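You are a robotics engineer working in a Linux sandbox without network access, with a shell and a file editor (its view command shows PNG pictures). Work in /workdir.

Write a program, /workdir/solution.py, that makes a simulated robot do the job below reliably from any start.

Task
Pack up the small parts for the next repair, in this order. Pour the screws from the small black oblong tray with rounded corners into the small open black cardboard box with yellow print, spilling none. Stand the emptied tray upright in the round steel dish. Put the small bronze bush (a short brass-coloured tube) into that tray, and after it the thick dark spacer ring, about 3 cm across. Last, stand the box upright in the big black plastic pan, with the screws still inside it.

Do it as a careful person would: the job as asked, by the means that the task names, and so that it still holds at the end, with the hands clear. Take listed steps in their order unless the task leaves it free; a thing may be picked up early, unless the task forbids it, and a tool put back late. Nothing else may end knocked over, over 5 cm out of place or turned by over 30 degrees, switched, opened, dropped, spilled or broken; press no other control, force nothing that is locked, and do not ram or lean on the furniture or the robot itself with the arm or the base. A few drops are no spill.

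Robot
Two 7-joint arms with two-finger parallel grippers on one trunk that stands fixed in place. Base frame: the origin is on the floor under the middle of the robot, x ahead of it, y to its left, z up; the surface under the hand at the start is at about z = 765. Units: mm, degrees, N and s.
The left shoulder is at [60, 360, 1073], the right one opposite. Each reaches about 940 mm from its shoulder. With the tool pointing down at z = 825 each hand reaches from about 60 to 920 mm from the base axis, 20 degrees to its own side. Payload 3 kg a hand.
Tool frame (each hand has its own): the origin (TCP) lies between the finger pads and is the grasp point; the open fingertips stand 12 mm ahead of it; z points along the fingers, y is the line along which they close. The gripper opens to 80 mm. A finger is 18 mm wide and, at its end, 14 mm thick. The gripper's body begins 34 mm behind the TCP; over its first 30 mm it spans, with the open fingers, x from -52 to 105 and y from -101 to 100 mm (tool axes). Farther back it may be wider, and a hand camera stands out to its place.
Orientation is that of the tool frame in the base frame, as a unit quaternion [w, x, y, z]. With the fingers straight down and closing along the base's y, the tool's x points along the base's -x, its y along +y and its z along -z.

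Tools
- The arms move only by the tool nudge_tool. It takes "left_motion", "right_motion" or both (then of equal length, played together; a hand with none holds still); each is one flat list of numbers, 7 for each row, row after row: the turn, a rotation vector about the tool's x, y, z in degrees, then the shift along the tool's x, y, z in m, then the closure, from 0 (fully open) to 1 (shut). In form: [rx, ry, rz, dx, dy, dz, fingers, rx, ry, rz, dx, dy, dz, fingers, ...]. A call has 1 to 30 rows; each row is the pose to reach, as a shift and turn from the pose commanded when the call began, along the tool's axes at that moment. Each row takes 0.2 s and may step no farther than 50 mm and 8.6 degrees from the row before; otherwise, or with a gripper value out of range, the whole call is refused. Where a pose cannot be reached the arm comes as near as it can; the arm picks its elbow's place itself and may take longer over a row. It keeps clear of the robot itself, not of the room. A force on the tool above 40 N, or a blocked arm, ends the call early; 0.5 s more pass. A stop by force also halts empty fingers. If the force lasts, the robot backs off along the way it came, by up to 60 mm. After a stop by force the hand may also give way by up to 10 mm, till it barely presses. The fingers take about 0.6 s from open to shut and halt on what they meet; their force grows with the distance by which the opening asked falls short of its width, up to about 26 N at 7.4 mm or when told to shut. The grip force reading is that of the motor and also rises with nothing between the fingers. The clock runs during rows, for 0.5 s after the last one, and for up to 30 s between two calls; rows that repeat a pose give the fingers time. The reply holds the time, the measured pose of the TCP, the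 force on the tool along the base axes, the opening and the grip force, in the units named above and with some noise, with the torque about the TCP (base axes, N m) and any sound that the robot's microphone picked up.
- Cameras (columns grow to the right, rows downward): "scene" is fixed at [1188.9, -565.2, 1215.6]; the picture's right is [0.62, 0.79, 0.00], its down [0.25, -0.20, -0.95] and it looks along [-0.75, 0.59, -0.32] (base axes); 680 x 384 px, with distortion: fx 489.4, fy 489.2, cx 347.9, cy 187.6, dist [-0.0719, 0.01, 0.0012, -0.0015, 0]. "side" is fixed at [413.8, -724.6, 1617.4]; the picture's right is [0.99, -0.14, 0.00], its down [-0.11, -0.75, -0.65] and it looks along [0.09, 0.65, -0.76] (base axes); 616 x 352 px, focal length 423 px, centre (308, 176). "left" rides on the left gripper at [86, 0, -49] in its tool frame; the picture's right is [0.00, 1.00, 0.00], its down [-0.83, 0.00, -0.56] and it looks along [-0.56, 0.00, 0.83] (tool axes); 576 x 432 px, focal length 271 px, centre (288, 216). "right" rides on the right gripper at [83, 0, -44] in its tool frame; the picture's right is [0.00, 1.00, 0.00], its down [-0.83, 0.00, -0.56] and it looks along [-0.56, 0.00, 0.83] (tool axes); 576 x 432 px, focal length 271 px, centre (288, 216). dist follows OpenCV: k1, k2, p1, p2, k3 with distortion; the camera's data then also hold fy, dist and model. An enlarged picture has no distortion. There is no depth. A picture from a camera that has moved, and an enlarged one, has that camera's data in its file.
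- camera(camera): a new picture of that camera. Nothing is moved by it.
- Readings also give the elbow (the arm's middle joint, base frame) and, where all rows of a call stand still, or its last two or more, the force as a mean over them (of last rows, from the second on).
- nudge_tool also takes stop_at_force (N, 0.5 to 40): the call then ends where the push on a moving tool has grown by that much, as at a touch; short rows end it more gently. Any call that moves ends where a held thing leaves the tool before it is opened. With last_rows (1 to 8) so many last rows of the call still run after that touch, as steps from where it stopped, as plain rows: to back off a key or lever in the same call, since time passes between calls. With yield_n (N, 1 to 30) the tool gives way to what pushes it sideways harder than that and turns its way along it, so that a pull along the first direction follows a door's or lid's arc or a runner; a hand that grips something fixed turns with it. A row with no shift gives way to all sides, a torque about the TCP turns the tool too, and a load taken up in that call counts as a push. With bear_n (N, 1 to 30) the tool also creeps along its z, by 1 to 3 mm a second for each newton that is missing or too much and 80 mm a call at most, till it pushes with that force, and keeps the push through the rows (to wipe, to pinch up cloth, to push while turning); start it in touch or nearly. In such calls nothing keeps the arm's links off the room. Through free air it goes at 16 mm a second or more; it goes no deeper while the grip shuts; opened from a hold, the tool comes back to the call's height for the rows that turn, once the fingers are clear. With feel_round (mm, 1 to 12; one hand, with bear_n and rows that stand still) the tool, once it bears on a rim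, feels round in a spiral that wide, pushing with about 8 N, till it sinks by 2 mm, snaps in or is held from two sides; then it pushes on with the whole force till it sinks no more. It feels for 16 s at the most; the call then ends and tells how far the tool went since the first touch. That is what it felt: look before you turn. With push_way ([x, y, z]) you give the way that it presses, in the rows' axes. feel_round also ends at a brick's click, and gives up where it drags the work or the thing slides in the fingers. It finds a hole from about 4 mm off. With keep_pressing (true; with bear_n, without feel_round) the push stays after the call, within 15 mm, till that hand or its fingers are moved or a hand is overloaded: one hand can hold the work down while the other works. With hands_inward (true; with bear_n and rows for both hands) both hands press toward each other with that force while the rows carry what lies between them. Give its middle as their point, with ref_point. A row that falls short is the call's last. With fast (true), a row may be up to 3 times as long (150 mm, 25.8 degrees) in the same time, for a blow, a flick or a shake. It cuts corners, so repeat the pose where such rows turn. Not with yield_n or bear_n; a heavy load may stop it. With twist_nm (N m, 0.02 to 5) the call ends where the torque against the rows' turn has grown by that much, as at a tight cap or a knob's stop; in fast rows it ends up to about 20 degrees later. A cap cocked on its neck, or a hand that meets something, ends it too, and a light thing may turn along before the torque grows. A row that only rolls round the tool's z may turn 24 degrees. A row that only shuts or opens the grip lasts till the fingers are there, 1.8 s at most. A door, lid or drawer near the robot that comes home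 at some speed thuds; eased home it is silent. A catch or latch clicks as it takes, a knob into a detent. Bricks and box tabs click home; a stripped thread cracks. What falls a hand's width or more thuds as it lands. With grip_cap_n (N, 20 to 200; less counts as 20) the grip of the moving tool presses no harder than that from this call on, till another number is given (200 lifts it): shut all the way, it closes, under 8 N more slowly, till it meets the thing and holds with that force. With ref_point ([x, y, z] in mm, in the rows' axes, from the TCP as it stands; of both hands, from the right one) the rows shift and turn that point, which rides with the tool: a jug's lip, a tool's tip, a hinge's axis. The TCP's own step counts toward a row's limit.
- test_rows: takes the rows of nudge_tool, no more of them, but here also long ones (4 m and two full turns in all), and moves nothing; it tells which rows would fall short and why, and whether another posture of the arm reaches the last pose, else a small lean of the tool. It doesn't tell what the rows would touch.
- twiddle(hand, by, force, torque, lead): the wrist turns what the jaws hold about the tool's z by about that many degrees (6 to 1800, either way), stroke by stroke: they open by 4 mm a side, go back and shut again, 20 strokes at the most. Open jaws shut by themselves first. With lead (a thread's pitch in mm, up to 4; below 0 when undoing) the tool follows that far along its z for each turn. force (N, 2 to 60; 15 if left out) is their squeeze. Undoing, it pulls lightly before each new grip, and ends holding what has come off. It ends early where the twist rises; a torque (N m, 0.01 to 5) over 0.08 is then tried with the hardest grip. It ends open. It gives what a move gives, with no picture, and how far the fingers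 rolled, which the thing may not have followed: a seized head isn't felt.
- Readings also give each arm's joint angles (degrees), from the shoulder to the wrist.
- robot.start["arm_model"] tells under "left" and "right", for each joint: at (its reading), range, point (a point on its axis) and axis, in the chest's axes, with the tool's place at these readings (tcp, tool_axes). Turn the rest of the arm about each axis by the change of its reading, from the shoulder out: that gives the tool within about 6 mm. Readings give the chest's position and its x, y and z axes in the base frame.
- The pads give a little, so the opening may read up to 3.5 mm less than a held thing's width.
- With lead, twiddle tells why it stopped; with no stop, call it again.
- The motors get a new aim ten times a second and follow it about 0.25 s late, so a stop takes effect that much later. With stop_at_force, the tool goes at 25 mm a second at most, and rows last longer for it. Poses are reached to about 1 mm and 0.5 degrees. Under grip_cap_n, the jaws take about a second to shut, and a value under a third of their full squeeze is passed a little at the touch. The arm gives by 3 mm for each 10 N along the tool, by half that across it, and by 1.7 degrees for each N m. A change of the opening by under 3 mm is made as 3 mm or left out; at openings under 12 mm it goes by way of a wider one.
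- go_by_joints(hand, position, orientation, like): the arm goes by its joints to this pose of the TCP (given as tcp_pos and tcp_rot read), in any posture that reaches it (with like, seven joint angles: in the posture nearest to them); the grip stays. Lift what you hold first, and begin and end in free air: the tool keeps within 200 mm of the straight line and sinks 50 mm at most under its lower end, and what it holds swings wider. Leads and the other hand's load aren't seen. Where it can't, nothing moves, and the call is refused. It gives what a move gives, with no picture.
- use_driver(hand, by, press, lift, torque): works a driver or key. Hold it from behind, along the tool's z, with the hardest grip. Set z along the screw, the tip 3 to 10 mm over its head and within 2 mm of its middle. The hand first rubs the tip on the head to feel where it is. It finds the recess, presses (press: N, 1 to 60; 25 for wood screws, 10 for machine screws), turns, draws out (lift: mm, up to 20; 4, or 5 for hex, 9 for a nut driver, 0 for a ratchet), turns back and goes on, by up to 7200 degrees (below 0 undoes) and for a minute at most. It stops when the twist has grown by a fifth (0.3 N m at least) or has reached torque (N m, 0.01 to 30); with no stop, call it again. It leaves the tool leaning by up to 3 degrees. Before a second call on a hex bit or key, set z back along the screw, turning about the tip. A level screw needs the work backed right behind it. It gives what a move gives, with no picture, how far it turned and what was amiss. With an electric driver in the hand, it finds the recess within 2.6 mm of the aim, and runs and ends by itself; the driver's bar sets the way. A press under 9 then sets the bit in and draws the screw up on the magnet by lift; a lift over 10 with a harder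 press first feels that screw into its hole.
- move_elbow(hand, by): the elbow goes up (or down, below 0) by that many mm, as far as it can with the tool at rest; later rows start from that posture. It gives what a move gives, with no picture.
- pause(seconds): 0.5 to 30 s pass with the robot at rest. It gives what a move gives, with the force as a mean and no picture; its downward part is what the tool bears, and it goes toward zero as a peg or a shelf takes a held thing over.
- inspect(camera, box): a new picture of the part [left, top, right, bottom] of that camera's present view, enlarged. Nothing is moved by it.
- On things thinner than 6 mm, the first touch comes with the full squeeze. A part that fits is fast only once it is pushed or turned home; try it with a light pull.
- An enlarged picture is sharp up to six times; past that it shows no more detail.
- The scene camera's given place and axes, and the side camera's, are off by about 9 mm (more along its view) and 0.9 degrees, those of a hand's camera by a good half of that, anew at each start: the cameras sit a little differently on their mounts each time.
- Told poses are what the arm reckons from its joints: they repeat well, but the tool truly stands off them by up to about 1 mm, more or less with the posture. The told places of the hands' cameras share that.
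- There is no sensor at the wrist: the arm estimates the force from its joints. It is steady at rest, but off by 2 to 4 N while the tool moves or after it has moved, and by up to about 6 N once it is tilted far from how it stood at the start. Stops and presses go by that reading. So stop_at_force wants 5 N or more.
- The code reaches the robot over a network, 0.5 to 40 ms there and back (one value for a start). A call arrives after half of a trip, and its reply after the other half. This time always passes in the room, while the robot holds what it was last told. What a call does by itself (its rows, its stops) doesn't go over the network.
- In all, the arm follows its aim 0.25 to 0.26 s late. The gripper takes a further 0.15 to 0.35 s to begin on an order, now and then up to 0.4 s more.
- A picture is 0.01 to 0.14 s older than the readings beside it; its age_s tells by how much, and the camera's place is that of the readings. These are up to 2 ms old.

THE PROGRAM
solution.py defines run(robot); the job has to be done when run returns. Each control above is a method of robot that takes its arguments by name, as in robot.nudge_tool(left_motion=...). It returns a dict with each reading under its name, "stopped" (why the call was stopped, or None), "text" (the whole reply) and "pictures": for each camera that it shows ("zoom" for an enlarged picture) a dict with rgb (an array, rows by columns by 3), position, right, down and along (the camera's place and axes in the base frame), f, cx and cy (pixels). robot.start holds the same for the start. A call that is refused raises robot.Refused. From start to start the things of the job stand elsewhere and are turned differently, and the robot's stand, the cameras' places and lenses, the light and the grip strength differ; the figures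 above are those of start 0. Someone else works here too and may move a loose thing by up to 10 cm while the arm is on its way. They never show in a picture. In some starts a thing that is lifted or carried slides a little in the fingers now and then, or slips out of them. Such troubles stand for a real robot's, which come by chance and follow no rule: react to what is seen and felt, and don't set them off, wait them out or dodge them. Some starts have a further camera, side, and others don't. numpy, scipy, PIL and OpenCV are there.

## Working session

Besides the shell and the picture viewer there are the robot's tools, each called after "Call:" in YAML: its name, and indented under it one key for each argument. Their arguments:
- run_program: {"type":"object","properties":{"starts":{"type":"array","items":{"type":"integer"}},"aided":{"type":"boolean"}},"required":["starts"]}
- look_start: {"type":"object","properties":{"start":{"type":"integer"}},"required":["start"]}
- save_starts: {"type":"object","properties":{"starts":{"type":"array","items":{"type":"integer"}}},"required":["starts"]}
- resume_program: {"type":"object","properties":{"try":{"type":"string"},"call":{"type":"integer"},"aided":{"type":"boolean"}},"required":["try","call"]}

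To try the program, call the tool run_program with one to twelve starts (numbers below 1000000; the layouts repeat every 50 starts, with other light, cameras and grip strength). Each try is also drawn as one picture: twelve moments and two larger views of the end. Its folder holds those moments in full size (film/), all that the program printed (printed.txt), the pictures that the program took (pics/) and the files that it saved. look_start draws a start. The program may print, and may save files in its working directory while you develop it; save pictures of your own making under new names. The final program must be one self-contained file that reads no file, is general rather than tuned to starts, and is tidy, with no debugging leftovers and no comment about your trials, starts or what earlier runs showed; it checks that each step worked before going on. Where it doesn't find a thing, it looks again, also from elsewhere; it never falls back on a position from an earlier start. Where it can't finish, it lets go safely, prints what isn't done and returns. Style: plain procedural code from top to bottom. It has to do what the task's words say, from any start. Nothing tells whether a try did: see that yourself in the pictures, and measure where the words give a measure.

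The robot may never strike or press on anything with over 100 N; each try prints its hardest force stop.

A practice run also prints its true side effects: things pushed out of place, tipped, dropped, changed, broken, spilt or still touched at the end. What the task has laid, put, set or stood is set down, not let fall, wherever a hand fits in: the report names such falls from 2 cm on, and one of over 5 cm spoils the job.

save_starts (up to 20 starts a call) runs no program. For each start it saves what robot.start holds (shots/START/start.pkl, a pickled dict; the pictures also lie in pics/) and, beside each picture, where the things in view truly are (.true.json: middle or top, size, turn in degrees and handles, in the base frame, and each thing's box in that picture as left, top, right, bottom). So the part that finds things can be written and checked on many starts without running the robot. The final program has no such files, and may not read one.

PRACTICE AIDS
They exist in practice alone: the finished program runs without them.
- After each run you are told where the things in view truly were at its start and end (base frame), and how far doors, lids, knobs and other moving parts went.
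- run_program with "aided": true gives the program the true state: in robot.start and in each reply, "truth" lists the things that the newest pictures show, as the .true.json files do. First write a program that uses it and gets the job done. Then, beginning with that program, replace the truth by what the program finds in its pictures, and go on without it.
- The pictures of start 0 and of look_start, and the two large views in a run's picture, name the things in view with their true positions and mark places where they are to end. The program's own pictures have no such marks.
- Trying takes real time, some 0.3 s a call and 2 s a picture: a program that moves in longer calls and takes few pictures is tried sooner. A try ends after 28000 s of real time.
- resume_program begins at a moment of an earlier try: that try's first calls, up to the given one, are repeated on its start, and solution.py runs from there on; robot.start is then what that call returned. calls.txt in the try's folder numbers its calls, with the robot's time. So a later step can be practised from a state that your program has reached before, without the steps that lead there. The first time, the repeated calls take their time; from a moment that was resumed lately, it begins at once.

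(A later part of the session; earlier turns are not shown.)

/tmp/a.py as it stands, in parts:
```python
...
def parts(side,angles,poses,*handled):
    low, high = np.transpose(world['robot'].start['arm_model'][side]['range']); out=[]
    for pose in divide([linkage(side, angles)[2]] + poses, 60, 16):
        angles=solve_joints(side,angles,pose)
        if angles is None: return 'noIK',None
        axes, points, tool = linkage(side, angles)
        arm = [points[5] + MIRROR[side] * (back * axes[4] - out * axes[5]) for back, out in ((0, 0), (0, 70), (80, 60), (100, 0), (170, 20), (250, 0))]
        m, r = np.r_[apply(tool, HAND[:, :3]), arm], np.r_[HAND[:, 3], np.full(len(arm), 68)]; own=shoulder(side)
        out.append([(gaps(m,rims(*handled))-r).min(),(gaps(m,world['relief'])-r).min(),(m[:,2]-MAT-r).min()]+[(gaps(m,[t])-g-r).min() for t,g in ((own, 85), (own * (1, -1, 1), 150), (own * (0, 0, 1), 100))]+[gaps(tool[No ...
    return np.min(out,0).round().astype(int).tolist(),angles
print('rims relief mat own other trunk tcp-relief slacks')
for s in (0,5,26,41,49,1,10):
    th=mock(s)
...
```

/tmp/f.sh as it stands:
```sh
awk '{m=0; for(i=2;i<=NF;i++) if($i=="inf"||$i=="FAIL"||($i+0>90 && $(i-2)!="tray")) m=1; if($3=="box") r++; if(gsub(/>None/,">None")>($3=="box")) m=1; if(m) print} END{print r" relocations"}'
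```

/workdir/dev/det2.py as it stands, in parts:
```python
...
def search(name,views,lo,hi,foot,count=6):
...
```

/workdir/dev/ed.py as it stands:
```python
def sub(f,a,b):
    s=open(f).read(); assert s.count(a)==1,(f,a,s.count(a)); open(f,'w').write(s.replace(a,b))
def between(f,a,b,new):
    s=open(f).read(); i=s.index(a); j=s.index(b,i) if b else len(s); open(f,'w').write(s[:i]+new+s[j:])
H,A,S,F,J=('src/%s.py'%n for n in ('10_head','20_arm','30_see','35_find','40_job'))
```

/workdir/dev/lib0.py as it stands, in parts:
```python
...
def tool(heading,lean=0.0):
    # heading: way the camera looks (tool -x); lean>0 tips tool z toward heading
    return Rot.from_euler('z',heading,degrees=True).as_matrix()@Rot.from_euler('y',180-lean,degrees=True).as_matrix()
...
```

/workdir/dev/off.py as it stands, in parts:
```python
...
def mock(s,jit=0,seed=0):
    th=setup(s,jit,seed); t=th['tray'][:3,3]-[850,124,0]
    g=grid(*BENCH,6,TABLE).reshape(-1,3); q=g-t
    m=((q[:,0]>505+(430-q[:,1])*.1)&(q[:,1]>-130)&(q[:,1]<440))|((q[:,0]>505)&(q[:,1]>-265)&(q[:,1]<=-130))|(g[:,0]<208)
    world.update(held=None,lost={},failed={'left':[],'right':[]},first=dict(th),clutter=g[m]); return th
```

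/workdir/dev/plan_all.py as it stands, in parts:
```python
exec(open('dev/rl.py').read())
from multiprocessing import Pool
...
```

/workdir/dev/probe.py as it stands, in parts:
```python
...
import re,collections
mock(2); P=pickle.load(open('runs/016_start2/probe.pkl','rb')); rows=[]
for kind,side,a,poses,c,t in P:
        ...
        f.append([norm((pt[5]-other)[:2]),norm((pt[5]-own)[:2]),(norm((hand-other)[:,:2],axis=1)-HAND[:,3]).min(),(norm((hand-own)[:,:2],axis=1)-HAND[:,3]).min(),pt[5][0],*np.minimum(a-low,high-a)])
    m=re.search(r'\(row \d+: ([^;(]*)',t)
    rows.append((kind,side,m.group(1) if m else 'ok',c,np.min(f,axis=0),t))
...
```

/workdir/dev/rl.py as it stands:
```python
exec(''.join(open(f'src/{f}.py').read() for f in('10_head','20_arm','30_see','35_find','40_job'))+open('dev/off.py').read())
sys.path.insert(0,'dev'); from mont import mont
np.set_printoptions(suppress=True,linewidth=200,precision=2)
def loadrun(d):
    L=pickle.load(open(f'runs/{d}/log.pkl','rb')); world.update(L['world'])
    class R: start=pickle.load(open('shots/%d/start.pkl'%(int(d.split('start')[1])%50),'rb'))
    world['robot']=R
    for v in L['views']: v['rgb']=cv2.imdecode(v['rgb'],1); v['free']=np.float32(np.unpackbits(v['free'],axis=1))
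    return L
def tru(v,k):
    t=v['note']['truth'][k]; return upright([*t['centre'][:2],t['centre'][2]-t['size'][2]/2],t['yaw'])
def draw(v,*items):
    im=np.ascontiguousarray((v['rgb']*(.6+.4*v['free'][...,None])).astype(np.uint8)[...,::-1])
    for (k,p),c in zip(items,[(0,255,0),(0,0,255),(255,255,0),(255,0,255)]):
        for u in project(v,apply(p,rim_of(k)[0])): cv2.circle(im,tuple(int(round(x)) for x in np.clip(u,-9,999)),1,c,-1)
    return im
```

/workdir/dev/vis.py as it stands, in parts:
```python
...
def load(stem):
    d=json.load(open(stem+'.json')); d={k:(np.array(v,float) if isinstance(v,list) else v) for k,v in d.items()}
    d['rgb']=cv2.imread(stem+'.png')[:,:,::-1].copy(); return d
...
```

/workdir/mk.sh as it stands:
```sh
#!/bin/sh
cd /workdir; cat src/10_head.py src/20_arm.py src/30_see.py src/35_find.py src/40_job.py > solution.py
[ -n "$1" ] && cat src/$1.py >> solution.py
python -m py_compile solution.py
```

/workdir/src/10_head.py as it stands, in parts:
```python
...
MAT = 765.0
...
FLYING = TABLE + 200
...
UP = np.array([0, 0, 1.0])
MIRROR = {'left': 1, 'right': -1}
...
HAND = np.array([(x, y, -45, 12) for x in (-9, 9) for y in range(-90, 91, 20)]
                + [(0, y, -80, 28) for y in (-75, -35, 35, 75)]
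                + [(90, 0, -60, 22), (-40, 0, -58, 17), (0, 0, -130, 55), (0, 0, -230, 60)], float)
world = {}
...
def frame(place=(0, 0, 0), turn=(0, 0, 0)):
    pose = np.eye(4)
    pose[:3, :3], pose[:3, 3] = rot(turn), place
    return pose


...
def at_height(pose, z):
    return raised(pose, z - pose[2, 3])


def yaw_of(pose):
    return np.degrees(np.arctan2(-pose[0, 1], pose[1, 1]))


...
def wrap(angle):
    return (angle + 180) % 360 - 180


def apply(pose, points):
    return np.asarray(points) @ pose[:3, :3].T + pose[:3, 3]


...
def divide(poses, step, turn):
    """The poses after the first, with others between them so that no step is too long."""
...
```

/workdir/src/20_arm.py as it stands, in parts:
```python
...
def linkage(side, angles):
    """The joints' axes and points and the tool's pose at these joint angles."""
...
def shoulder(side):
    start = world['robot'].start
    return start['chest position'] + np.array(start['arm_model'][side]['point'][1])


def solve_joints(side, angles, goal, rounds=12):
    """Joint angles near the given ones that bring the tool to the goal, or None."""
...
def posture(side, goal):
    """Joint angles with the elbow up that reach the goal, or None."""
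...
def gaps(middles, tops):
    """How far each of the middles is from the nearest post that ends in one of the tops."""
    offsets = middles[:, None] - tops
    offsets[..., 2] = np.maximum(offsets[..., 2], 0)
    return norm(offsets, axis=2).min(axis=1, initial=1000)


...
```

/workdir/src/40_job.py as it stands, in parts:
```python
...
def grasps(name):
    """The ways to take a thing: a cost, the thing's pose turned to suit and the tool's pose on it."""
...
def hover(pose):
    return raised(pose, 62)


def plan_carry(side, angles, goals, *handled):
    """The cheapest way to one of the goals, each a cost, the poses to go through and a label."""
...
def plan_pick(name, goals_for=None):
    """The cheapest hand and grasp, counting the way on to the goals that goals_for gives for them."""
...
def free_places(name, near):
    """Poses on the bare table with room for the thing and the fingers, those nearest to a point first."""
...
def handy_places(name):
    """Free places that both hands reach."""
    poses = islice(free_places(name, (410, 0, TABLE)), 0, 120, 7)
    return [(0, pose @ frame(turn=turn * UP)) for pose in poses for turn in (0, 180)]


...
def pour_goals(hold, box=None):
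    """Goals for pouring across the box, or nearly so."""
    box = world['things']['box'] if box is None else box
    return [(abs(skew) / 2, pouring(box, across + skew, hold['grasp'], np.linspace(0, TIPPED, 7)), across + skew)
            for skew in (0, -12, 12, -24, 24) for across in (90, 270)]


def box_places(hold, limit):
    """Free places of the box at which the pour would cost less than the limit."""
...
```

```bash
cd /workdir && python - <<'E'
exec(open('dev/ed.py').read())
between(A,"    own = shoulder(side)\n    posts","def alike",'''    room = np.minimum(gaps(middles, tops), middles[:, 2] - MAT)
    for mirror, girth in ((1, 85), (-1, 150), (0, 115)):
        room[:-4] = np.minimum(room, gaps(middles, [shoulder(side) * (abs(mirror), mirror, 1)]) - girth)[:-4]
    return min((room - radii).min(), gaps(tool[None, :3, 3], world['relief'])[0] - bulk)


''')
E
./mk.sh dbg; export OMP_NUM_THREADS=1 OPENBLAS_NUM_THREADS=1; python dev/plan_all.py 0 > /tmp/p0.txt; sh /tmp/f.sh < /tmp/p0.txt
```

```text
0 | tray l 212 pour 114 s0 >dish 8 | bush r 40 >tray 6 | ring r 35 >tray 18 | box l 31 >pan 13 t16
5 | box r 79 >None 78 | tray l 76 pour 44 s0 >dish 8 | bush r 16 >tray 6 | ring r 98 >tray 17 | box r 23 >pan 22 t18
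13 | box r 191 >None 190 | tray l 188 pour 98 s0 >dish 8 | bush r 19 >tray 18 | ring l 46 >tray 42 | box l 22 >pan 13 t15
16 | tray l 202 pour 105 s-12 >dish 8 | bush r 17 >tray 6 | ring r 62 >tray 18 | box l 24 >pan 23 t27
18 | box l 40 >None 31 | tray r 30 pour 29 s0 >dish 8 | bush r 19 >tray 17 | ring r 92 >tray 54 | box r 24 >pan 23 t17
19 | box l 85 >None 76 | tray l 74 pour 42 s0 >dish 8 | bush r 21 >tray 8 | ring l 129 >tray 73 | box r 22 >pan 13 t15
23 | box l 190 >None 189 | tray l 188 pour 98 s0 >dish 8 | bush r 15 >tray 6 | ring l 19 >tray 17 | box l 22 >pan 13 t13
25 | tray r 48 pour 39 s-24 >dish 11 | bush l 19 >tray 18 | ring l 198 >tray 97 | box r 24 >pan 23 t12
26 | box l 79 >None 79 | tray l 77 pour 45 s0 >dish 7 | bush r 21 >tray 4 | ring r 93 >tray 53 | box r 22 >pan 13 t12
30 | box l 103 >None 74 | tray l 73 pour 42 s0 >dish 7 | bush l 50 >tray 44 | ring r 28 >tray 13 | box l 23 >pan 22 t12
34 | box l 33 >None 32 | tray r 32 pour 23 s0 >dish 10 | bush r 18 >tray 5 | ring l 127 >tray 75 | box r 95 >pan 94 t15
35 | box r 35 >None 33 | tray r 33 pour 24 s0 >dish 11 | bush l 19 >tray 18 | ring r 64 >tray 24 | box r 108 >pan 107 t14
37 | box l 35 >None 34 | tray r 32 pour 23 s0 >dish 9 | bush l 15 >tray 6 | ring r 18 >tray 18 | box r 179 >pan 178 t15
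39 | tray l 36 pour 27 s0 >dish 8 | bush r 31 >tray 6 | ring ? inf FAIL t6
40 | tray l 188 pour 98 s0 >dish 7 | bush r 16 >tray 6 | ring l 49 >tray 33 | box l 23 >pan 14 t38
41 | tray ? inf FAIL t5
45 | box r 191 >None 190 | tray l 188 pour 98 s0 >dish 8 | bush r 19 >tray 18 | ring r 48 >tray 17 | box r 26 >pan 25 t30
48 | box l 191 >None 190 | tray l 188 pour 98 s0 >dish 8 | bush r 23 >tray 20 | ring r 76 >tray 44 | box r 23 >pan 22 t33
49 | tray l 188 pour 98 s0 >dish 9 | bush r 20 >tray 10 | ring l 67 >tray 65 | box r 23 >pan 14 t76
32 relocations
```

```bash
cd /workdir && sed -i 's/(gaps(m,\[t\])-g-r).min()/(gaps(m,[t])-g-r)[:-4].min()/; s/(0, 0, 1), 100/(0, 0, 1), 115/; s/for s in (0,5,26,41,49,1,10)/for s in (5,26,13,41)/' /tmp/a.py && cat >> /tmp/a.py <<'E'
for s in (39,25):
  th=mock(s); print(s,th['ring'][:2,3],th['dish'][:2,3],len(handy_places('ring')))
  for extra,pose,g in list(grasps('ring'))[::3]:
    for side in MIRROR:
        a=posture(side,at_height(pose@g,FLYING))
        if a is None: continue
        r,a=parts(side,a,[pose@g,hover(pose@g)],'ring')
        if a is not None and min(r[:6])>-15: print(side,round(yaw_of(pose)),r)
th=mock(41); bare=plan_pick('tray'); print(bare['cost'],bare['side']); pl=box_places(bare,np.inf); print([(round(c),p[:2,3],round(yaw_of(p))) for c,p in pl[::2]], plan_pick('box')['cost'])
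E
python /tmp/a.py; grep -c "| box .* >None" /tmp/p0.txt; head -12 /tmp/p0.txt | cut -c1-70
```

```text
rims relief mat own other trunk tcp-relief slacks
5 left 1.0 -28 [202, 25, 33, 512, 559, 509, 252, 151, 29, 156, 57, 155, 45, 5]
       (294, [61, 65, 109, 225, 93, -55, 186, 14, 39, 90, 31, 121, 26, 7], [42, 72, 12, 229, 95, -31, 270, 17, 42, 83, 31, 96, 45, 47])
5 left -1.0 -28 [177, 46, 33, 504, 522, 482, 263, 148, 31, 158, 60, 157, 42, 11]
       (294, [62, 80, 109, 261, 68, -26, 221, 21, 41, 92, 38, 130, 29, 12], [56, 99, 12, 267, 72, -4, 297, 24, 39, 91, 38, 92, 47, 52])
26 left 1.0 -28 [168, 25, 33, 512, 559, 509, 252, 151, 29, 156, 56, 155, 45, 5]
       (294, [64, 66, 109, 312, -13, 20, 212, 26, 36, 92, 48, 133, 32, 7], [42, 83, 12, 316, 1, 28, 340, 28, 44, 92, 48, 80, 57, 54])
26 left -1.0 -28 [153, 46, 33, 504, 522, 482, 263, 148, 31, 158, 60, 157, 43, 11]
       (282, [63, 81, 109, 317, -4, 18, 239, 28, 38, 95, 49, 136, 32, 12], [59, 143, 12, 338, 4, 32, 367, 31, 40, 96, 53, 84, 54, 60])
13 left 1.0 -28 [167, 28, 33, 451, 550, 471, 252, 160, 40, 149, 80, 155, 34, 3]
       (294, [62, 68, 109, 258, 42, -30, 223, 17, 35, 91, 38, 115, 22, 4], [42, 209, 12, 281, 41, -7, 373, 21, 33, 90, 41, 90, 43, 52])
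13 left -1.0 -28 [154, 58, 33, 442, 510, 444, 263, 153, 42, 153, 79, 152, 32, 3]
       (294, [61, 90, 109, 290, 10, 3, 251, 23, 34, 93, 44, 120, 25, 4], [56, 224, 12, 321, 12, 24, 410, 27, 27, 93, 49, 85, 45, 57])
41 left 1.0 -28 [137, 26, 33, 464, 519, 460, 252, 152, 39, 154, 76, 153, 35, 4]
       (246, [57, 67, 109, 394, -41, 202, 242, 59, 22, 98, 41, 129, 34, 6], [-19, 143, 12, 237, -35, 112, 403, 47, 30, 99, 35, 26, 74, 55])
41 left -1.0 -28 [107, 45, 33, 457, 482, 432, 263, 147, 40, 157, 78, 156, 33, 11]
       None
39 [273. 301.] [298. 113.] 36
right -48 [42, 141, 30, 420, -8, 131, 240, 103, 52, 153, 72, 132, 61, 24]
right -28 [21, 122, 30, 447, -6, 160, 240, 103, 49, 156, 80, 135, 74, 41]
right -8 [12, 114, 30, 476, -7, 184, 240, 102, 46, 158, 76, 140, 87, 56]
right 12 [22, 121, 30, 504, -2, 202, 240, 100, 41, 160, 66, 146, 99, 70]
25 [279. 304.] [331. 139.] 36
right -43 [33, 130, 30, 431, -2, 145, 234, 103, 51, 154, 76, 133, 65, 28]
left -23 [11, 114, 30, 64, 405, 165, 234, 148, 73, 163, 4, 157, 63, 120]
right -23 [11, 114, 30, 460, -1, 173, 234, 103, 48, 156, 81, 137, 79, 44]
left -3 [1, 110, 30, 64, 418, 184, 234, 151, 72, 163, 4, 155, 63, 113]
right -3 [1, 110, 30, 489, -1, 196, 234, 101, 44, 158, 72, 142, 91, 59]
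right 17 [5, 121, 30, 516, 0, 212, 234, 100, 39, 160, 62, 148, 99, 74]
30.399537349679782 left
[] 21.088281202712707
32
0 | tray l 212 pour 114 s0 >dish 8 | bush r 40 >tray 6 | ring r 35 >tr
1 | box l 75 >None 74 | tray l 73 pour 41 s0 >dish 8 | bush l 19 >tray
2 | box r 75 >None 73 | tray l 72 pour 42 s0 >dish 8 | bush r 30 >tray
3 | tray l 52 pour 35 s24 >dish 9 | bush l 15 >tray 6 | ring r 14 >tra
4 | tray r 35 pour 26 s0 >dish 9 | bush l 25 >tray 10 | ring l 18 >tra
5 | box r 79 >None 78 | tray l 76 pour 44 s0 >dish 8 | bush r 16 >tray
6 | tray l 86 pour 53 s-24 >dish 8 | bush r 15 >tray 6 | ring r 23 >tr
7 | box r 34 >None 33 | tray r 32 pour 23 s0 >dish 9 | bush l 47 >tray
8 | box l 75 >None 74 | tray l 73 pour 41 s0 >dish 10 | bush l 18 >tra
9 | box l 38 >None 37 | tray l 36 pour 24 s0 >dish 9 | bush r 16 >tray
10 | tray l 80 pour 48 s0 >dish 8 | bush r 14 >tray 5 | ring l 29 >tra
11 | box l 46 >None 45 | tray l 44 pour 26 s0 >dish 8 | bush l 20 >tra
```

```bash
cd /workdir && cat > /tmp/b.py <<'E'
exec(open('dev/rl.py').read())
import re
mock(2); P=pickle.load(open('runs/016_start2/probe.pkl','rb')); im=np.full((500,1000,3),255,np.uint8)
for kind,side,a,poses,c,t in P:
    own=shoulder(side); f=[]
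    for q in divide([linkage(side,a)[2]]+poses,60,16):
        b=solve_joints(side,a,q,40); a=a if b is None else b; axes,points,tool=linkage(side,a)
        arm = [points[5] + MIRROR[side] * (back * axes[4] - out * axes[5]) for back, out in ((0, 0), (0, 70))]
        m, r = np.r_[apply(tool, HAND[:, :3]), arm], np.r_[HAND[:, 3], 68,68]
        f.append([(gaps(m,[t])-r).min() for t in (own * (1, -1, 1),own * (0, 0, 1))])
    o,tr=np.min(f,0); m=re.search(r'\(row \d+: ([^;(]*)',t); why=m.group(1) if m else 'ok'
    col=(0,170,0) if why=='ok' else (0,0,255) if 'other' in why else (255,0,0) if 'body' in why else (190,190,190)
    cv2.circle(im,(int(o*1.5)+500*(kind=='put'),int(480-tr*1.5)),3,col,-1 if c<100 else 1)
for x0 in (0,500):
  for k in range(0,330,50):
    cv2.line(im,(x0+int(k*1.5),0),(x0+int(k*1.5),500),(220,220,220)); cv2.putText(im,str(k),(x0+int(k*1.5),495),0,.4,(0,0,0)); cv2.putText(im,str(k),(x0,int(480-k*1.5)),0,.4,(0,0,0))
cv2.imwrite('/tmp/m.png',im)
E
python /tmp/b.py
```

```text
(no output)
```

View /tmp/m.png

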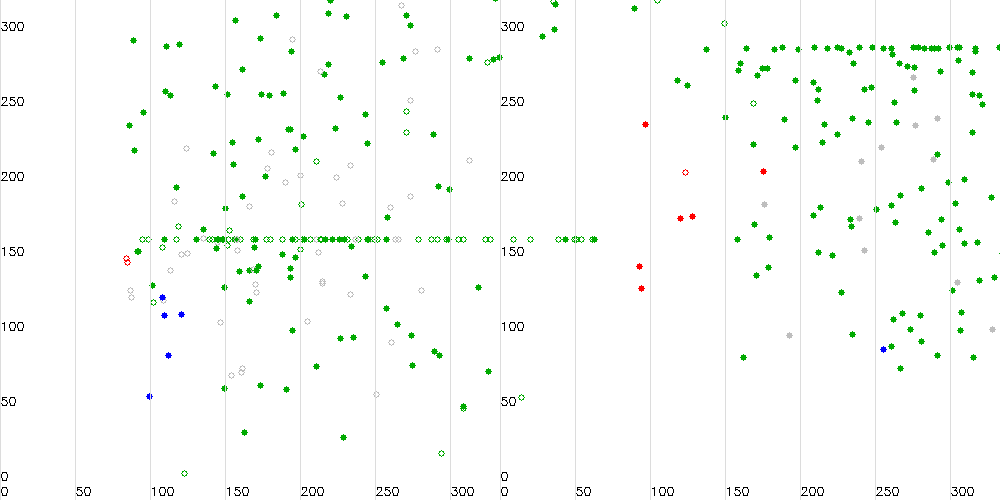

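```bash
cd /workdir && python - <<'E'
exec(open('dev/ed.py').read())
sub(A,"""    room = np.minimum(gaps(middles, tops), middles[:, 2] - MAT)
    for mirror, girth in ((1, 85), (-1, 150), (0, 115)):
        room[:-4] = np.minimum(room, gaps(middles, [shoulder(side) * (abs(mirror), mirror, 1)]) - girth)[:-4]
""","""    columns = [gaps(middles, [shoulder(other)]) - (85 if other == side else 108) for other in MIRROR]
    room = np.min([gaps(middles, tops), middles[:, 2] - MAT, *columns], axis=0)
""")
E
./mk.sh dbg; export OMP_NUM_THREADS=1 OPENBLAS_NUM_THREADS=1; python dev/plan_all.py 0 > /tmp/p0.txt; sh /tmp/f.sh < /tmp/p0.txt; cut -c1-42 /tmp/p0.txt | paste - - -
```

```text
Still running in the background as job /tmp/bash_jobs.1000/4d47336002f5 (pid 4273).
```

```bash
cat /tmp/bash_jobs.1000/4d47336002f5/stdout | tr -s ' '; awk '{print $NF}' /tmp/p0.txt | tr '\n' ' '
```

```text
0 | tray l 212 pour 114 s0 >dish 8 | bush r 15 >tray 5 | ring r 15 >tray 6 | box l 24 >pan 14 t37
13 | tray l 194 pour 104 s12 >dish 10 | bush r 15 >tray 6 | ring r 20 >tray 8 | box l 22 >pan 13 t46
16 | tray l 202 pour 105 s-12 >dish 8 | bush r 17 >tray 6 | ring r 40 >tray 6 | box l 24 >pan 23 t36
23 | tray l 195 pour 97 s0 >dish 8 | bush r 15 >tray 6 | ring l 18 >tray 17 | box l 23 >pan 14 t51
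30 | box l 99 >None 73 | tray l 71 pour 41 s0 >dish 9 | bush r 20 >tray 18 | ring r 17 >tray 6 | box l 23 >pan 14 t24
35 | tray r 39 pour 30 s0 >dish 12 | bush l 19 >tray 18 | ring r 27 >tray 6 | box r 121 >pan 120 t18
39 | tray l 36 pour 27 s0 >dish 8 | bush r 31 >tray 6 | ring r 19 >tray 18 | box r 123 >pan 122 t16
40 | tray l 187 pour 97 s0 >dish 7 | bush r 15 >tray 6 | ring l 49 >tray 33 | box l 23 >pan 14 t47
41 | box r 127 >None 106 | tray l 104 pour 73 s0 >dish 9 | bush l 15 >tray 5 | ring r 15 >tray 6 | box l 27 >pan 10 t23
45 | tray l 210 pour 113 s24 >dish 10 | bush r 17 >tray 6 | ring r 20 >tray 17 | box r 27 >pan 26 t47
48 | tray l 211 pour 121 s24 >dish 9 | bush r 20 >tray 19 | ring r 18 >tray 18 | box r 22 >pan 21 t45
49 | tray l 188 pour 98 s0 >dish 9 | bush r 16 >tray 7 | ring l 67 >tray 65 | box r 23 >pan 14 t81
18 relocations
0 | tray l 212 pour 114 s0 >dish 8 | bush 	1 | tray l 86 pour 54 s-24 >dish 8 | bush 	2 | box l 86 >None 85 | tray l 83 pour 53 
3 | tray l 51 pour 34 s24 >dish 8 | bush l	4 | tray r 35 pour 26 s0 >dish 8 | bush l 	5 | tray l 78 pour 45 s0 >dish 11 | bush r
6 | tray l 86 pour 53 s-24 >dish 8 | bush 	7 | tray r 33 pour 25 s0 >dish 9 | bush l 	8 | tray l 102 pour 70 s-24 >dish 8 | bush
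9 | box l 38 >None 37 | tray l 36 pour 24 	10 | tray l 80 pour 48 s0 >dish 8 | bush r	11 | box l 43 >None 42 | tray l 40 pour 23
12 | tray l 40 pour 23 s0 >dish 9 | bush l	13 | tray l 194 pour 104 s12 >dish 10 | bu	14 | box l 48 >None 47 | tray l 45 pour 28
15 | tray r 39 pour 38 s12 >dish 8 | bush 	16 | tray l 202 pour 105 s-12 >dish 8 | bu	17 | box l 34 >None 33 | tray r 32 pour 23
18 | box l 32 >None 31 | tray r 30 pour 29	19 | box l 76 >None 75 | tray l 75 pour 43	20 | box l 37 >None 33 | tray r 32 pour 23
21 | tray l 46 pour 35 s-12 >dish 8 | bush	22 | box l 39 >None 39 | tray l 37 pour 26	23 | tray l 195 pour 97 s0 >dish 8 | bush 
24 | tray l 81 pour 49 s12 >dish 11 | bush	25 | tray l 39 pour 29 s0 >dish 9 | bush l	26 | tray l 74 pour 42 s0 >dish 8 | bush r
27 | tray l 81 pour 49 s12 >dish 8 | bush 	28 | tray l 89 pour 57 s-24 >dish 8 | bush	29 | box l 75 >None 74 | tray l 73 pour 41
30 | box l 99 >None 73 | tray l 71 pour 41	31 | box r 76 >None 75 | tray l 73 pour 41	32 | tray l 78 pour 46 s0 >dish 9 | bush l
33 | tray l 64 pour 54 s-24 >dish 9 | bush	34 | box l 33 >None 32 | tray r 32 pour 23	35 | tray r 39 pour 30 s0 >dish 12 | bush 
36 | tray l 75 pour 43 s0 >dish 8 | bush r	37 | box l 35 >None 34 | tray r 32 pour 23	38 | tray l 64 pour 38 s0 >dish 8 | bush l
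39 | tray l 36 pour 27 s0 >dish 8 | bush r	40 | tray l 187 pour 97 s0 >dish 7 | bush 	41 | box r 127 >None 106 | tray l 104 pour
42 | box l 80 >None 79 | tray l 77 pour 45	43 | tray l 40 pour 30 s12 >dish 9 | bush 	44 | box l 36 >None 34 | tray r 32 pour 23
45 | tray l 210 pour 113 s24 >dish 10 | bu	46 | box l 34 >None 33 | tray r 32 pour 23	47 | tray l 80 pour 48 s12 >dish 9 | bush 
48 | tray l 211 pour 121 s24 >dish 9 | bus	49 | tray l 188 pour 98 s0 >dish 9 | bush 	
t37 t23 t21 t23 t16 t22 t23 t24 t48 t28 t15 t27 t12 t46 t29 t15 t36 t37 t32 t23 t28 t22 t19 t51 t12 t18 t11 t27 t50 t26 t24 t33 t17 t25 t20 t18 t21 t35 t22 t16 t47 t23 t30 t15 t35 t47 t27 t13 t45 t81 
```

```bash
cd /workdir && python - <<'E'
exec(open('dev/ed.py').read())
between(J,"def box_places","def take_tray",'''def box_places(hold, limit):
    """Free places of the box, near where it is, at which the pour would cost less than the limit."""
    side, places = hold['side'], []
    for box in free_places('box', world['things']['box'][:3, 3]):
        x, y, _ = box[:3, 3] - shoulder(side)
        for goal in pour_goals(hold, box)[:2]:
            swing = wrap(yaw_of(box) + goal[2] - np.degrees(np.arctan2(y, x))) * MIRROR[side]
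            if 470 < np.hypot(x, y) < 640 and 55 < swing < 150:
                places.append((hold['cost'] + plan_carry(side, hold['angles'], [goal], 'tray', 'box')[0], box))
        if sum(cost < limit for cost, _ in places) >= 12 or len(places) >= (60 if limit < np.inf else 300):
            break
    places.sort(key=lambda entry: entry[0])
    return [(cost, box @ frame(turn=turn * UP)) for cost, box in places[:4] if cost < limit for turn in (0, 180)]


''')
E
./mk.sh dbg
```

```text
(no output)
```

Call:
run_program:
  starts: [2,4,5,6,7,9]
  aided: true

```text
start 2: the program ran to its end; ended at 305 s after 155 calls; force stops 0; side effects: none; picture: runs/017_start2/film.png
truly, at the start (base frame, mm): screw tray middle [850.0, 74.0, 776.0], turned -28.0 degrees; box of wood screws middle [251.0, -52.0, 786.0], turned 7.0 degrees; screw middle [838.0, 72.0, 772.0], turned -4.0 degrees; screw middle [858.0, 80.0, 772.0], turned 146.0 degrees; screw middle [874.0, 59.0, 772.0], turned 46.0 degrees; steel parts dish middle [374.0, 113.0, 781.0], turned -179.0 degrees; bronze bush middle [391.0, -184.0, 769.0], turned -46.0 degrees; spacer ring middle [248.0, 114.0, 766.0], turned -70.0 degrees; drain pan middle [320.0, -346.0, 789.0], turned -153.0 degrees; compressor shaft middle [576.0, 304.0, 878.0], turned to -0.0 degrees (shut 0.0, open 360.0); compressor middle [580.0, 311.0, 820.0], turned -90.0 degrees; socket wrench middle [534.0, 200.0, 768.0], turned 4.0 degrees; hook pick middle [597.0, 169.0, 769.0], turned -32.0 degrees; wire scrap middle [545.0, 84.0, 766.0], turned -82.0 degrees; cold chisel middle [629.0, 233.0, 770.0], turned 1.0 degrees; 8 mm spanner middle [661.0, 174.0, 767.0], turned 147.0 degrees
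truly, at the end (base frame, mm): screw tray middle [374.0, 115.0, 785.0], turned 120.0 degrees; box of wood screws middle [324.0, -345.0, 790.0], turned 27.0 degrees; screw middle [295.0, -338.0, 770.0], turned -137.0 degrees; screw middle [343.0, -309.0, 770.0], turned -115.0 degrees; screw middle [309.0, -337.0, 770.0], turned 107.0 degrees; screw middle [325.0, -320.0, 770.0], turned 64.0 degrees; steel parts dish middle [374.0, 113.0, 781.0], turned -179.0 degrees; bronze bush middle [393.0, 86.0, 787.0], turned -49.0 degrees; spacer ring middle [368.0, 123.0, 784.0], turned -60.0 degrees; drain pan middle [320.0, -346.0, 789.0], turned -153.0 degrees
truly, parts that move: compressor shaft turns from 0 (shut) to 360 (open) degrees: -0 at the start, -0 to -0 on the way, -0 at the end; puller left jaw turns from -8 (shut) to 30 (open) degrees: -0 at the start, -0 to 0.1 on the way, 0.1 at the end; puller tip slides from -50 (shut) to 20 (open) mm: -0 at the start, -0 to -0 on the way, 0 at the end; puller screw turns from 0 (shut) to 360 (open) degrees: -0 at the start, -0 to -0 on the way, 0 at the end; long nose pliers handle turns from 0 (shut) to 32 (open) degrees: 0 at the start, 0 to 0 on the way, 0 at the end; puller right jaw turns from -8 (shut) to 30 (open) degrees: -0 at the start, -0 to -0 on the way, 0 at the end; pulley bearing turns from 0 (shut) to 360 (open) degrees: -0 at the start, -0 to -0 on the way, -0 at the end
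 err box survey [ 3.9 -2.7  0. ] tilt 0 0
box right 71 ;  STOP stopped in row 15 (right hand): the held thing left the tool; the comm 87.4 box
Trouble: the right hand did not get where it was sent.
Trouble: the box has slipped out of the fingers.
 dropped box [402.0, -63.0, 786.0] 0 tcp [460. -61. 838.]
tray left 66 ; bush left 25 ; ring right 15 ; box left 24 ; The job is done.
END (0, -2, 25, 0) (-35, -2, 13, 0) (10, 1, 10, 0) (-4, 1, 30, 0)

start 4: the program ran to its end; ended at 265 s after 135 calls; force stops 0; side effects: none; picture: runs/017_start4/film.png
truly, at the start (base frame, mm): screw tray middle [850.0, 24.0, 776.0], turned -28.0 degrees; box of wood screws middle [424.0, -97.0, 786.0], turned -180.0 degrees; screw middle [825.0, 42.0, 772.0], turned 76.0 degrees; steel parts dish middle [360.0, 100.0, 781.0], turned -90.0 degrees; bronze bush middle [332.0, -89.0, 769.0], turned -131.0 degrees; spacer ring middle [419.0, 410.0, 766.0], turned 136.0 degrees; drain pan middle [350.0, -407.0, 789.0], turned 14.0 degrees; compressor shaft middle [576.0, 254.0, 878.0], turned to -0.0 degrees (shut 0.0, open 360.0); screwdriver middle [670.0, -151.0, 778.0], turned 17.0 degrees; compressor middle [580.0, 261.0, 820.0], turned -90.0 degrees; long nose pliers middle [695.0, -191.0, 770.0], turned 14.0 degrees; club hammer middle [669.0, -244.0, 780.0], turned 6.0 degrees; long nose pliers handle middle [682.0, -178.0, 770.0], turned to 0.0 degrees (shut 0.0, open 32.0); cold chisel middle [629.0, 183.0, 770.0], turned 1.0 degrees; hook pick middle [597.0, 119.0, 769.0], turned -32.0 degrees; socket wrench middle [534.0, 150.0, 768.0], turned 4.0 degrees
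truly, at the end (base frame, mm): screw tray middle [359.0, 103.0, 785.0], turned -61.0 degrees; box of wood screws middle [370.0, -401.0, 790.0], turned -165.0 degrees; steel parts dish middle [360.0, 100.0, 781.0], turned -90.0 degrees; bronze bush middle [375.0, 72.0, 787.0], turned -117.0 degrees; spacer ring middle [354.0, 111.0, 784.0], turned 104.0 degrees; drain pan middle [350.0, -407.0, 789.0], turned 14.0 degrees
truly, parts that move: compressor shaft turns from 0 (shut) to 360 (open) degrees: -0 at the start, -0 to -0 on the way, -0 at the end; long nose pliers handle turns from 0 (shut) to 32 (open) degrees: 0 at the start, 0 to 0 on the way, 0 at the end; puller left jaw turns from -8 (shut) to 30 (open) degrees: -0 at the start, -0 to -0 on the way, 0 at the end; straight circlip pliers handle turns from 0 (shut) to 32 (open) degrees: 0 at the start, 0 to 0 on the way, 0 at the end; puller tip slides from -50 (shut) to 20 (open) mm: -0 at the start, -0 to -0 on the way, -0 at the end; puller right jaw turns from -8 (shut) to 30 (open) degrees: -0 at the start, -0 to -0 on the way, 0 at the end; puller screw turns from 0 (shut) to 360 (open) degrees: -0 at the start, -0 to -0 on the way, -0 at the end; second case latch turns from 0 (shut) to 100 (open) degrees: -0 at the start, -0 to -0 on the way, -0 at the end
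tray right 35 ; bush left 19 ; ring right 19 ; box right 37 ; The job is done.
END (-3, -1, 25, 0) (35, -1, 13, 0) (-9, 0, 10, 0) (21, 1, 30, 0)

start 5: the program ran to its end; ended at 1361 s after 819 calls; force stops 0; side effects: none; picture: runs/017_start5/film.png
truly, at the start (base frame, mm): screw tray middle [900.0, 74.0, 776.0], turned -28.0 degrees; box of wood screws middle [412.0, -12.0, 786.0], turned 88.0 degrees; screw middle [888.0, 72.0, 772.0], turned -4.0 degrees; screw middle [924.0, 59.0, 772.0], turned 46.0 degrees; steel parts dish middle [337.0, 204.0, 781.0], turned -177.0 degrees; bronze bush middle [401.0, -174.0, 769.0], turned -13.0 degrees; spacer ring middle [328.0, 333.0, 766.0], turned 161.0 degrees; drain pan middle [445.0, -390.0, 789.0], turned -150.0 degrees; compressor shaft middle [626.0, 304.0, 878.0], turned to -0.0 degrees (shut 0.0, open 360.0); compressor middle [630.0, 311.0, 820.0], turned -90.0 degrees; cold chisel middle [679.0, 233.0, 770.0], turned 1.0 degrees; socket wrench middle [584.0, 200.0, 768.0], turned 4.0 degrees; hook pick middle [647.0, 169.0, 769.0], turned -32.0 degrees; 8 mm spanner middle [711.0, 174.0, 767.0], turned 147.0 degrees; short socket middle [765.0, 211.0, 776.0], turned 5.0 degrees; clutch plate middle [794.0, 336.0, 775.0], turned -80.0 degrees
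truly, at the end (base frame, mm): screw tray middle [338.0, 203.0, 785.0], turned 121.0 degrees; box of wood screws middle [443.0, -391.0, 790.0], turned 30.0 degrees; screw middle [462.0, -383.0, 770.0], turned 93.0 degrees; screw middle [458.0, -400.0, 770.0], turned -137.0 degrees; screw middle [475.0, -395.0, 770.0], turned 6.0 degrees; steel parts dish middle [337.0, 204.0, 781.0], turned -177.0 degrees; bronze bush middle [320.0, 233.0, 787.0], turned -49.0 degrees; spacer ring middle [343.0, 196.0, 784.0], turned 131.0 degrees; drain pan middle [445.0, -390.0, 789.0], turned -150.0 degrees
truly, parts that move: compressor shaft turns from 0 (shut) to 360 (open) degrees: -0 at the start, -0 to -0 on the way, -0 at the end; puller left jaw turns from -8 (shut) to 30 (open) degrees: -0 at the start, -0 to 0.1 on the way, 0.1 at the end; puller tip slides from -50 (shut) to 20 (open) mm: -0 at the start, -0 to -0 on the way, 0 at the end; long nose pliers handle turns from 0 (shut) to 32 (open) degrees: 0 at the start, 0 to 0 on the way, 0 at the end; pulley bearing turns from 0 (shut) to 360 (open) degrees: -0 at the start, -0 to -0 on the way, -0 at the end; puller right jaw turns from -8 (shut) to 30 (open) degrees: -0 at the start, -0 to -0 on the way, 0 at the end; puller screw turns from 0 (shut) to 360 (open) degrees: -0 at the start, -0 to -0 on the way, 0 at the end; straight circlip pliers handle turns from 0 (shut) to 32 (open) degrees: 0 at the start, 0 to 0 on the way, 0 at the end
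Trouble: the box is nowhere to be seen.
Trouble: the dish is nowhere to be seen.
Trouble: the dish is nowhere to be seen.
Trouble: the dish is nowhere to be seen.
Trouble: the dish is nowhere to be seen.
Trouble: the dish is nowhere to be seen.
Trouble: the dish is nowhere to be seen.
Trouble: the dish is nowhere to be seen.
tray left 81 ; bush right 16 ;  err bush locate [ 2.   1.6 -2. ] tilt 0 0
 err bush locate [ 1.9  2.6 -2. ] tilt 0 0
 err bush locate [ 2.2  1.7 -2. ] tilt 0 0
ring right 21 ;  err bush locate [ 2.2  1.9 -2. ] tilt 0 0
box right 23 ; The job is done.
END (-1, 1, 25, 0) (35, 0, 13, 0) (-9, -1, 10, 0) (2, 0, 30, 0)

start 6: the program ran to its end; ended at 356 s after 170 calls; force stops 0; side effects: none; picture: runs/017_start6/film.png
truly, at the start (base frame, mm): screw tray middle [900.0, 74.0, 776.0], turned -28.0 degrees; box of wood screws middle [483.0, -30.0, 786.0], turned -16.0 degrees; screw middle [908.0, 80.0, 772.0], turned 146.0 degrees; steel parts dish middle [397.0, 129.0, 781.0], turned 11.0 degrees; bronze bush middle [400.0, 260.0, 769.0], turned 107.0 degrees; spacer ring middle [481.0, 334.0, 766.0], turned 90.0 degrees; drain pan middle [318.0, -234.0, 789.0], turned 93.0 degrees; compressor shaft middle [626.0, 304.0, 878.0], turned to -0.0 degrees (shut 0.0, open 360.0); compressor middle [630.0, 311.0, 820.0], turned -90.0 degrees; socket wrench middle [584.0, 200.0, 768.0], turned 4.0 degrees; screwdriver middle [720.0, -101.0, 778.0], turned 17.0 degrees; cold chisel middle [679.0, 233.0, 770.0], turned 1.0 degrees; hook pick middle [647.0, 169.0, 769.0], turned -32.0 degrees
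truly, at the end (base frame, mm): screw tray middle [397.0, 130.0, 785.0], turned 79.0 degrees; box of wood screws middle [318.0, -239.0, 790.0], turned -86.0 degrees; screw middle [313.0, -239.0, 774.0], turned 126.0 degrees; screw middle [346.0, -262.0, 774.0], turned -27.0 degrees; screw middle [337.0, -238.0, 770.0], turned -16.0 degrees; screw middle [336.0, -262.0, 770.0], turned -57.0 degrees; steel parts dish middle [397.0, 129.0, 781.0], turned 11.0 degrees; bronze bush middle [402.0, 164.0, 787.0], turned 158.0 degrees; spacer ring middle [396.0, 121.0, 784.0], turned 80.0 degrees; drain pan middle [318.0, -234.0, 789.0], turned 93.0 degrees
truly, parts that move: compressor shaft turns from 0 (shut) to 360 (open) degrees: -0 at the start, -0 to -0 on the way, -0 at the end; puller left jaw turns from -8 (shut) to 30 (open) degrees: -0 at the start, -0 to 1.7 on the way, 1.7 at the end; puller tip slides from -50 (shut) to 20 (open) mm: -0 at the start, -0 to -0 on the way, -0 at the end; long nose pliers handle turns from 0 (shut) to 32 (open) degrees: 0 at the start, 0 to 0 on the way, 0 at the end; pulley bearing turns from 0 (shut) to 360 (open) degrees: -0 at the start, -0 to -0 on the way, -0 at the end; puller right jaw turns from -8 (shut) to 30 (open) degrees: -0 at the start, -0 to 0.2 on the way, 0.2 at the end; puller screw turns from 0 (shut) to 360 (open) degrees: -0 at the start, -0 to -0 on the way, -0 at the end; straight circlip pliers handle turns from 0 (shut) to 32 (open) degrees: 0 at the start, 0 to 0 on the way, 0 at the end
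tray left 93 ;  STOP stopped in row 1 (left hand): the held thing left the tool; the comman 90.0 tray
Trouble: the tray has slipped out of the fingers.
 dropped tray [898.0, 74.0, 776.0] 0 tcp [859.  73. 806.]
tray left 82 ;  STOP stopped in row 4 (left hand): the held thing left the tool; the comman 126.0 tray
Trouble: the tray has slipped out of the fingers.
 dropped tray [889.0, 86.0, 776.0] 0 tcp [857.  73. 854.]
tray left 205 ; bush right 15 ;  err dish locate [-3.  -1.4  0. ] tilt 0 0
ring left 19 ; box left 22 ;  err pan locate [ 0.  -4.9  0. ] tilt 0 0
The job is done.
END (0, 1, 25, 0) (34, 2, 13, 0) (-9, -1, 10, 0) (-5, 0, 30, 0)

start 7: the program ran to its end; ended at 448 s after 217 calls; force stops 0; side effects: none; picture: runs/017_start7/film.png
truly, at the start (base frame, mm): screw tray middle [850.0, 24.0, 776.0], turned -28.0 degrees; box of wood screws middle [383.0, -37.0, 786.0], turned 62.0 degrees; screw middle [838.0, 22.0, 772.0], turned -4.0 degrees; screw middle [874.0, 9.0, 772.0], turned 46.0 degrees; steel parts dish middle [276.0, 186.0, 781.0], turned 94.0 degrees; bronze bush middle [220.0, -179.0, 769.0], turned 94.0 degrees; spacer ring middle [442.0, 411.0, 766.0], turned -67.0 degrees; drain pan middle [344.0, -411.0, 789.0], turned 99.0 degrees; compressor shaft middle [576.0, 254.0, 878.0], turned to -0.0 degrees (shut 0.0, open 360.0); compressor middle [580.0, 261.0, 820.0], turned -90.0 degrees; cold chisel middle [629.0, 183.0, 770.0], turned 1.0 degrees; clutch plate middle [744.0, 286.0, 775.0], turned -80.0 degrees; short socket middle [715.0, 161.0, 776.0], turned 5.0 degrees; socket wrench middle [534.0, 150.0, 768.0], turned 4.0 degrees; 8 mm spanner middle [661.0, 124.0, 767.0], turned 147.0 degrees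; hook pick middle [597.0, 119.0, 769.0], turned -32.0 degrees
truly, at the end (base frame, mm): screw tray middle [274.0, 185.0, 785.0], turned -1.0 degrees; box of wood screws middle [344.0, -413.0, 790.0], turned -81.0 degrees; screw middle [321.0, -424.0, 770.0], turned -174.0 degrees; screw middle [316.0, -396.0, 770.0], turned -109.0 degrees; screw middle [348.0, -422.0, 770.0], turned 2.0 degrees; screw middle [315.0, -414.0, 770.0], turned -90.0 degrees; steel parts dish middle [276.0, 186.0, 781.0], turned 94.0 degrees; bronze bush middle [308.0, 183.0, 787.0], turned 33.0 degrees; spacer ring middle [264.0, 185.0, 784.0], turned -15.0 degrees; drain pan middle [344.0, -411.0, 789.0], turned 99.0 degrees
truly, parts that move: compressor shaft turns from 0 (shut) to 360 (open) degrees: -0 at the start, -0 to -0 on the way, -0 at the end; puller left jaw turns from -8 (shut) to 30 (open) degrees: -0 at the start, -0 to 0.2 on the way, 0.2 at the end; straight circlip pliers handle turns from 0 (shut) to 32 (open) degrees: 0 at the start, 0 to 0 on the way, 0 at the end; long nose pliers handle turns from 0 (shut) to 32 (open) degrees: 0 at the start, 0 to 0 on the way, 0 at the end; puller tip slides from -50 (shut) to 20 (open) mm: -0 at the start, -0 to -0 on the way, 0 at the end; puller right jaw turns from -8 (shut) to 30 (open) degrees: -0 at the start, -0.1 to -0 on the way, -0.1 at the end; puller screw turns from 0 (shut) to 360 (open) degrees: -0 at the start, -0 to -0 on the way, 0 at the end
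 err dish survey [-2.7 -1.9  0. ] tilt 0 0
tray right 34 ;  STOP stopped in row 1 (right hand): the held thing left the tool; the comma 85.7 tray
Trouble: the tray has slipped out of the fingers.
 dropped tray [849.0, 25.0, 776.0] 0 tcp [810.  24. 806.]
tray right 34 ; bush left 66 ;  REACH right hand out of reach, approached as far as the arm can: row 3 (row 3: the arm would meet the other arm; short by 6.0 mm and 0.0 degrees) 178.3
Trouble: go_by_joints was refused (it found no way there; nothing moved).
bush left 66 ;  err dish locate [-4.5 -2.6  0. ] tilt 0 0
ring right 39 ; box left 25 ;  STOP stopped in row 8 (left hand): the held thing left the tool; the comman 321.6 box
Trouble: the left hand did not get where it was sent.
Trouble: the box has slipped out of the fingers.
 dropped box [373.0, -112.0, 786.0] 0 tcp [ 345. -412.  887.]
box left 25 ; The job is done.
END (-1, 2, 25, 0) (34, -1, 13, 0) (-10, 0, 10, 0) (-2, 0, 30, 0)

start 9: the program ran to its end; ended at 661 s after 382 calls; force stops 0; side effects: none; picture: runs/017_start9/film.png
truly, at the start (base frame, mm): screw tray middle [900.0, 24.0, 776.0], turned -28.0 degrees; box of wood screws middle [510.0, -114.0, 786.0], turned -105.0 degrees; screw middle [875.0, 42.0, 772.0], turned 76.0 degrees; screw middle [888.0, 22.0, 772.0], turned -4.0 degrees; screw middle [908.0, 30.0, 772.0], turned 146.0 degrees; steel parts dish middle [321.0, 159.0, 781.0], turned -90.0 degrees; bronze bush middle [383.0, -107.0, 769.0], turned 119.0 degrees; spacer ring middle [485.0, 365.0, 766.0], turned 31.0 degrees; drain pan middle [361.0, -503.0, 789.0], turned 85.0 degrees; compressor shaft middle [626.0, 254.0, 878.0], turned to -0.0 degrees (shut 0.0, open 360.0); compressor middle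 [630.0, 261.0, 820.0], turned -90.0 degrees; cold chisel middle [679.0, 184.0, 770.0], turned 1.0 degrees; socket wrench middle [584.0, 150.0, 768.0], turned 4.0 degrees; hook pick middle [647.0, 119.0, 769.0], turned -32.0 degrees; short socket middle [765.0, 161.0, 776.0], turned 5.0 degrees; 8 mm spanner middle [711.0, 124.0, 767.0], turned 147.0 degrees
truly, at the end (base frame, mm): screw tray middle [320.0, 158.0, 785.0], turned 80.0 degrees; box of wood screws middle [361.0, -505.0, 790.0], turned 100.0 degrees; screw middle [362.0, -524.0, 770.0], turned -47.0 degrees; screw middle [348.0, -491.0, 774.0], turned -137.0 degrees; screw middle [346.0, -518.0, 770.0], turned -166.0 degrees; steel parts dish middle [321.0, 159.0, 781.0], turned -90.0 degrees; bronze bush middle [315.0, 124.0, 787.0], turned 136.0 degrees; spacer ring middle [322.0, 167.0, 784.0], turned -62.0 degrees; drain pan middle [361.0, -503.0, 789.0], turned 85.0 degrees
truly, parts that move: compressor shaft turns from 0 (shut) to 360 (open) degrees: -0 at the start, -0 to -0 on the way, -0 at the end; long nose pliers handle turns from 0 (shut) to 32 (open) degrees: 0 at the start, 0 to 0 on the way, 0 at the end; puller tip slides from -50 (shut) to 20 (open) mm: -0 at the start, -0 to -0 on the way, -0 at the end; puller right jaw turns from -8 (shut) to 30 (open) degrees: -0 at the start, -0 to -0 on the way, 0 at the end; puller left jaw turns from -8 (shut) to 30 (open) degrees: -0 at the start, -0 to 0.7 on the way, 0.7 at the end; puller screw turns from 0 (shut) to 360 (open) degrees: -0 at the start, -0 to -0 on the way, -0 at the end; straight circlip pliers handle turns from 0 (shut) to 32 (open) degrees: 0 at the start, 0 to 0 on the way, 0 at the end
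Trouble: the dish is nowhere to be seen.
Trouble: the dish is nowhere to be seen.
Trouble: the dish is nowhere to be seen.
box left 36 ; tray left 34 ; bush right 17 ; ring left 19 ; box right 38 ; The job is done.
END (1, -1, 25, 0) (-34, -1, 13, 0) (9, 0, 10, 0) (-2, 0, 30, 0)
```

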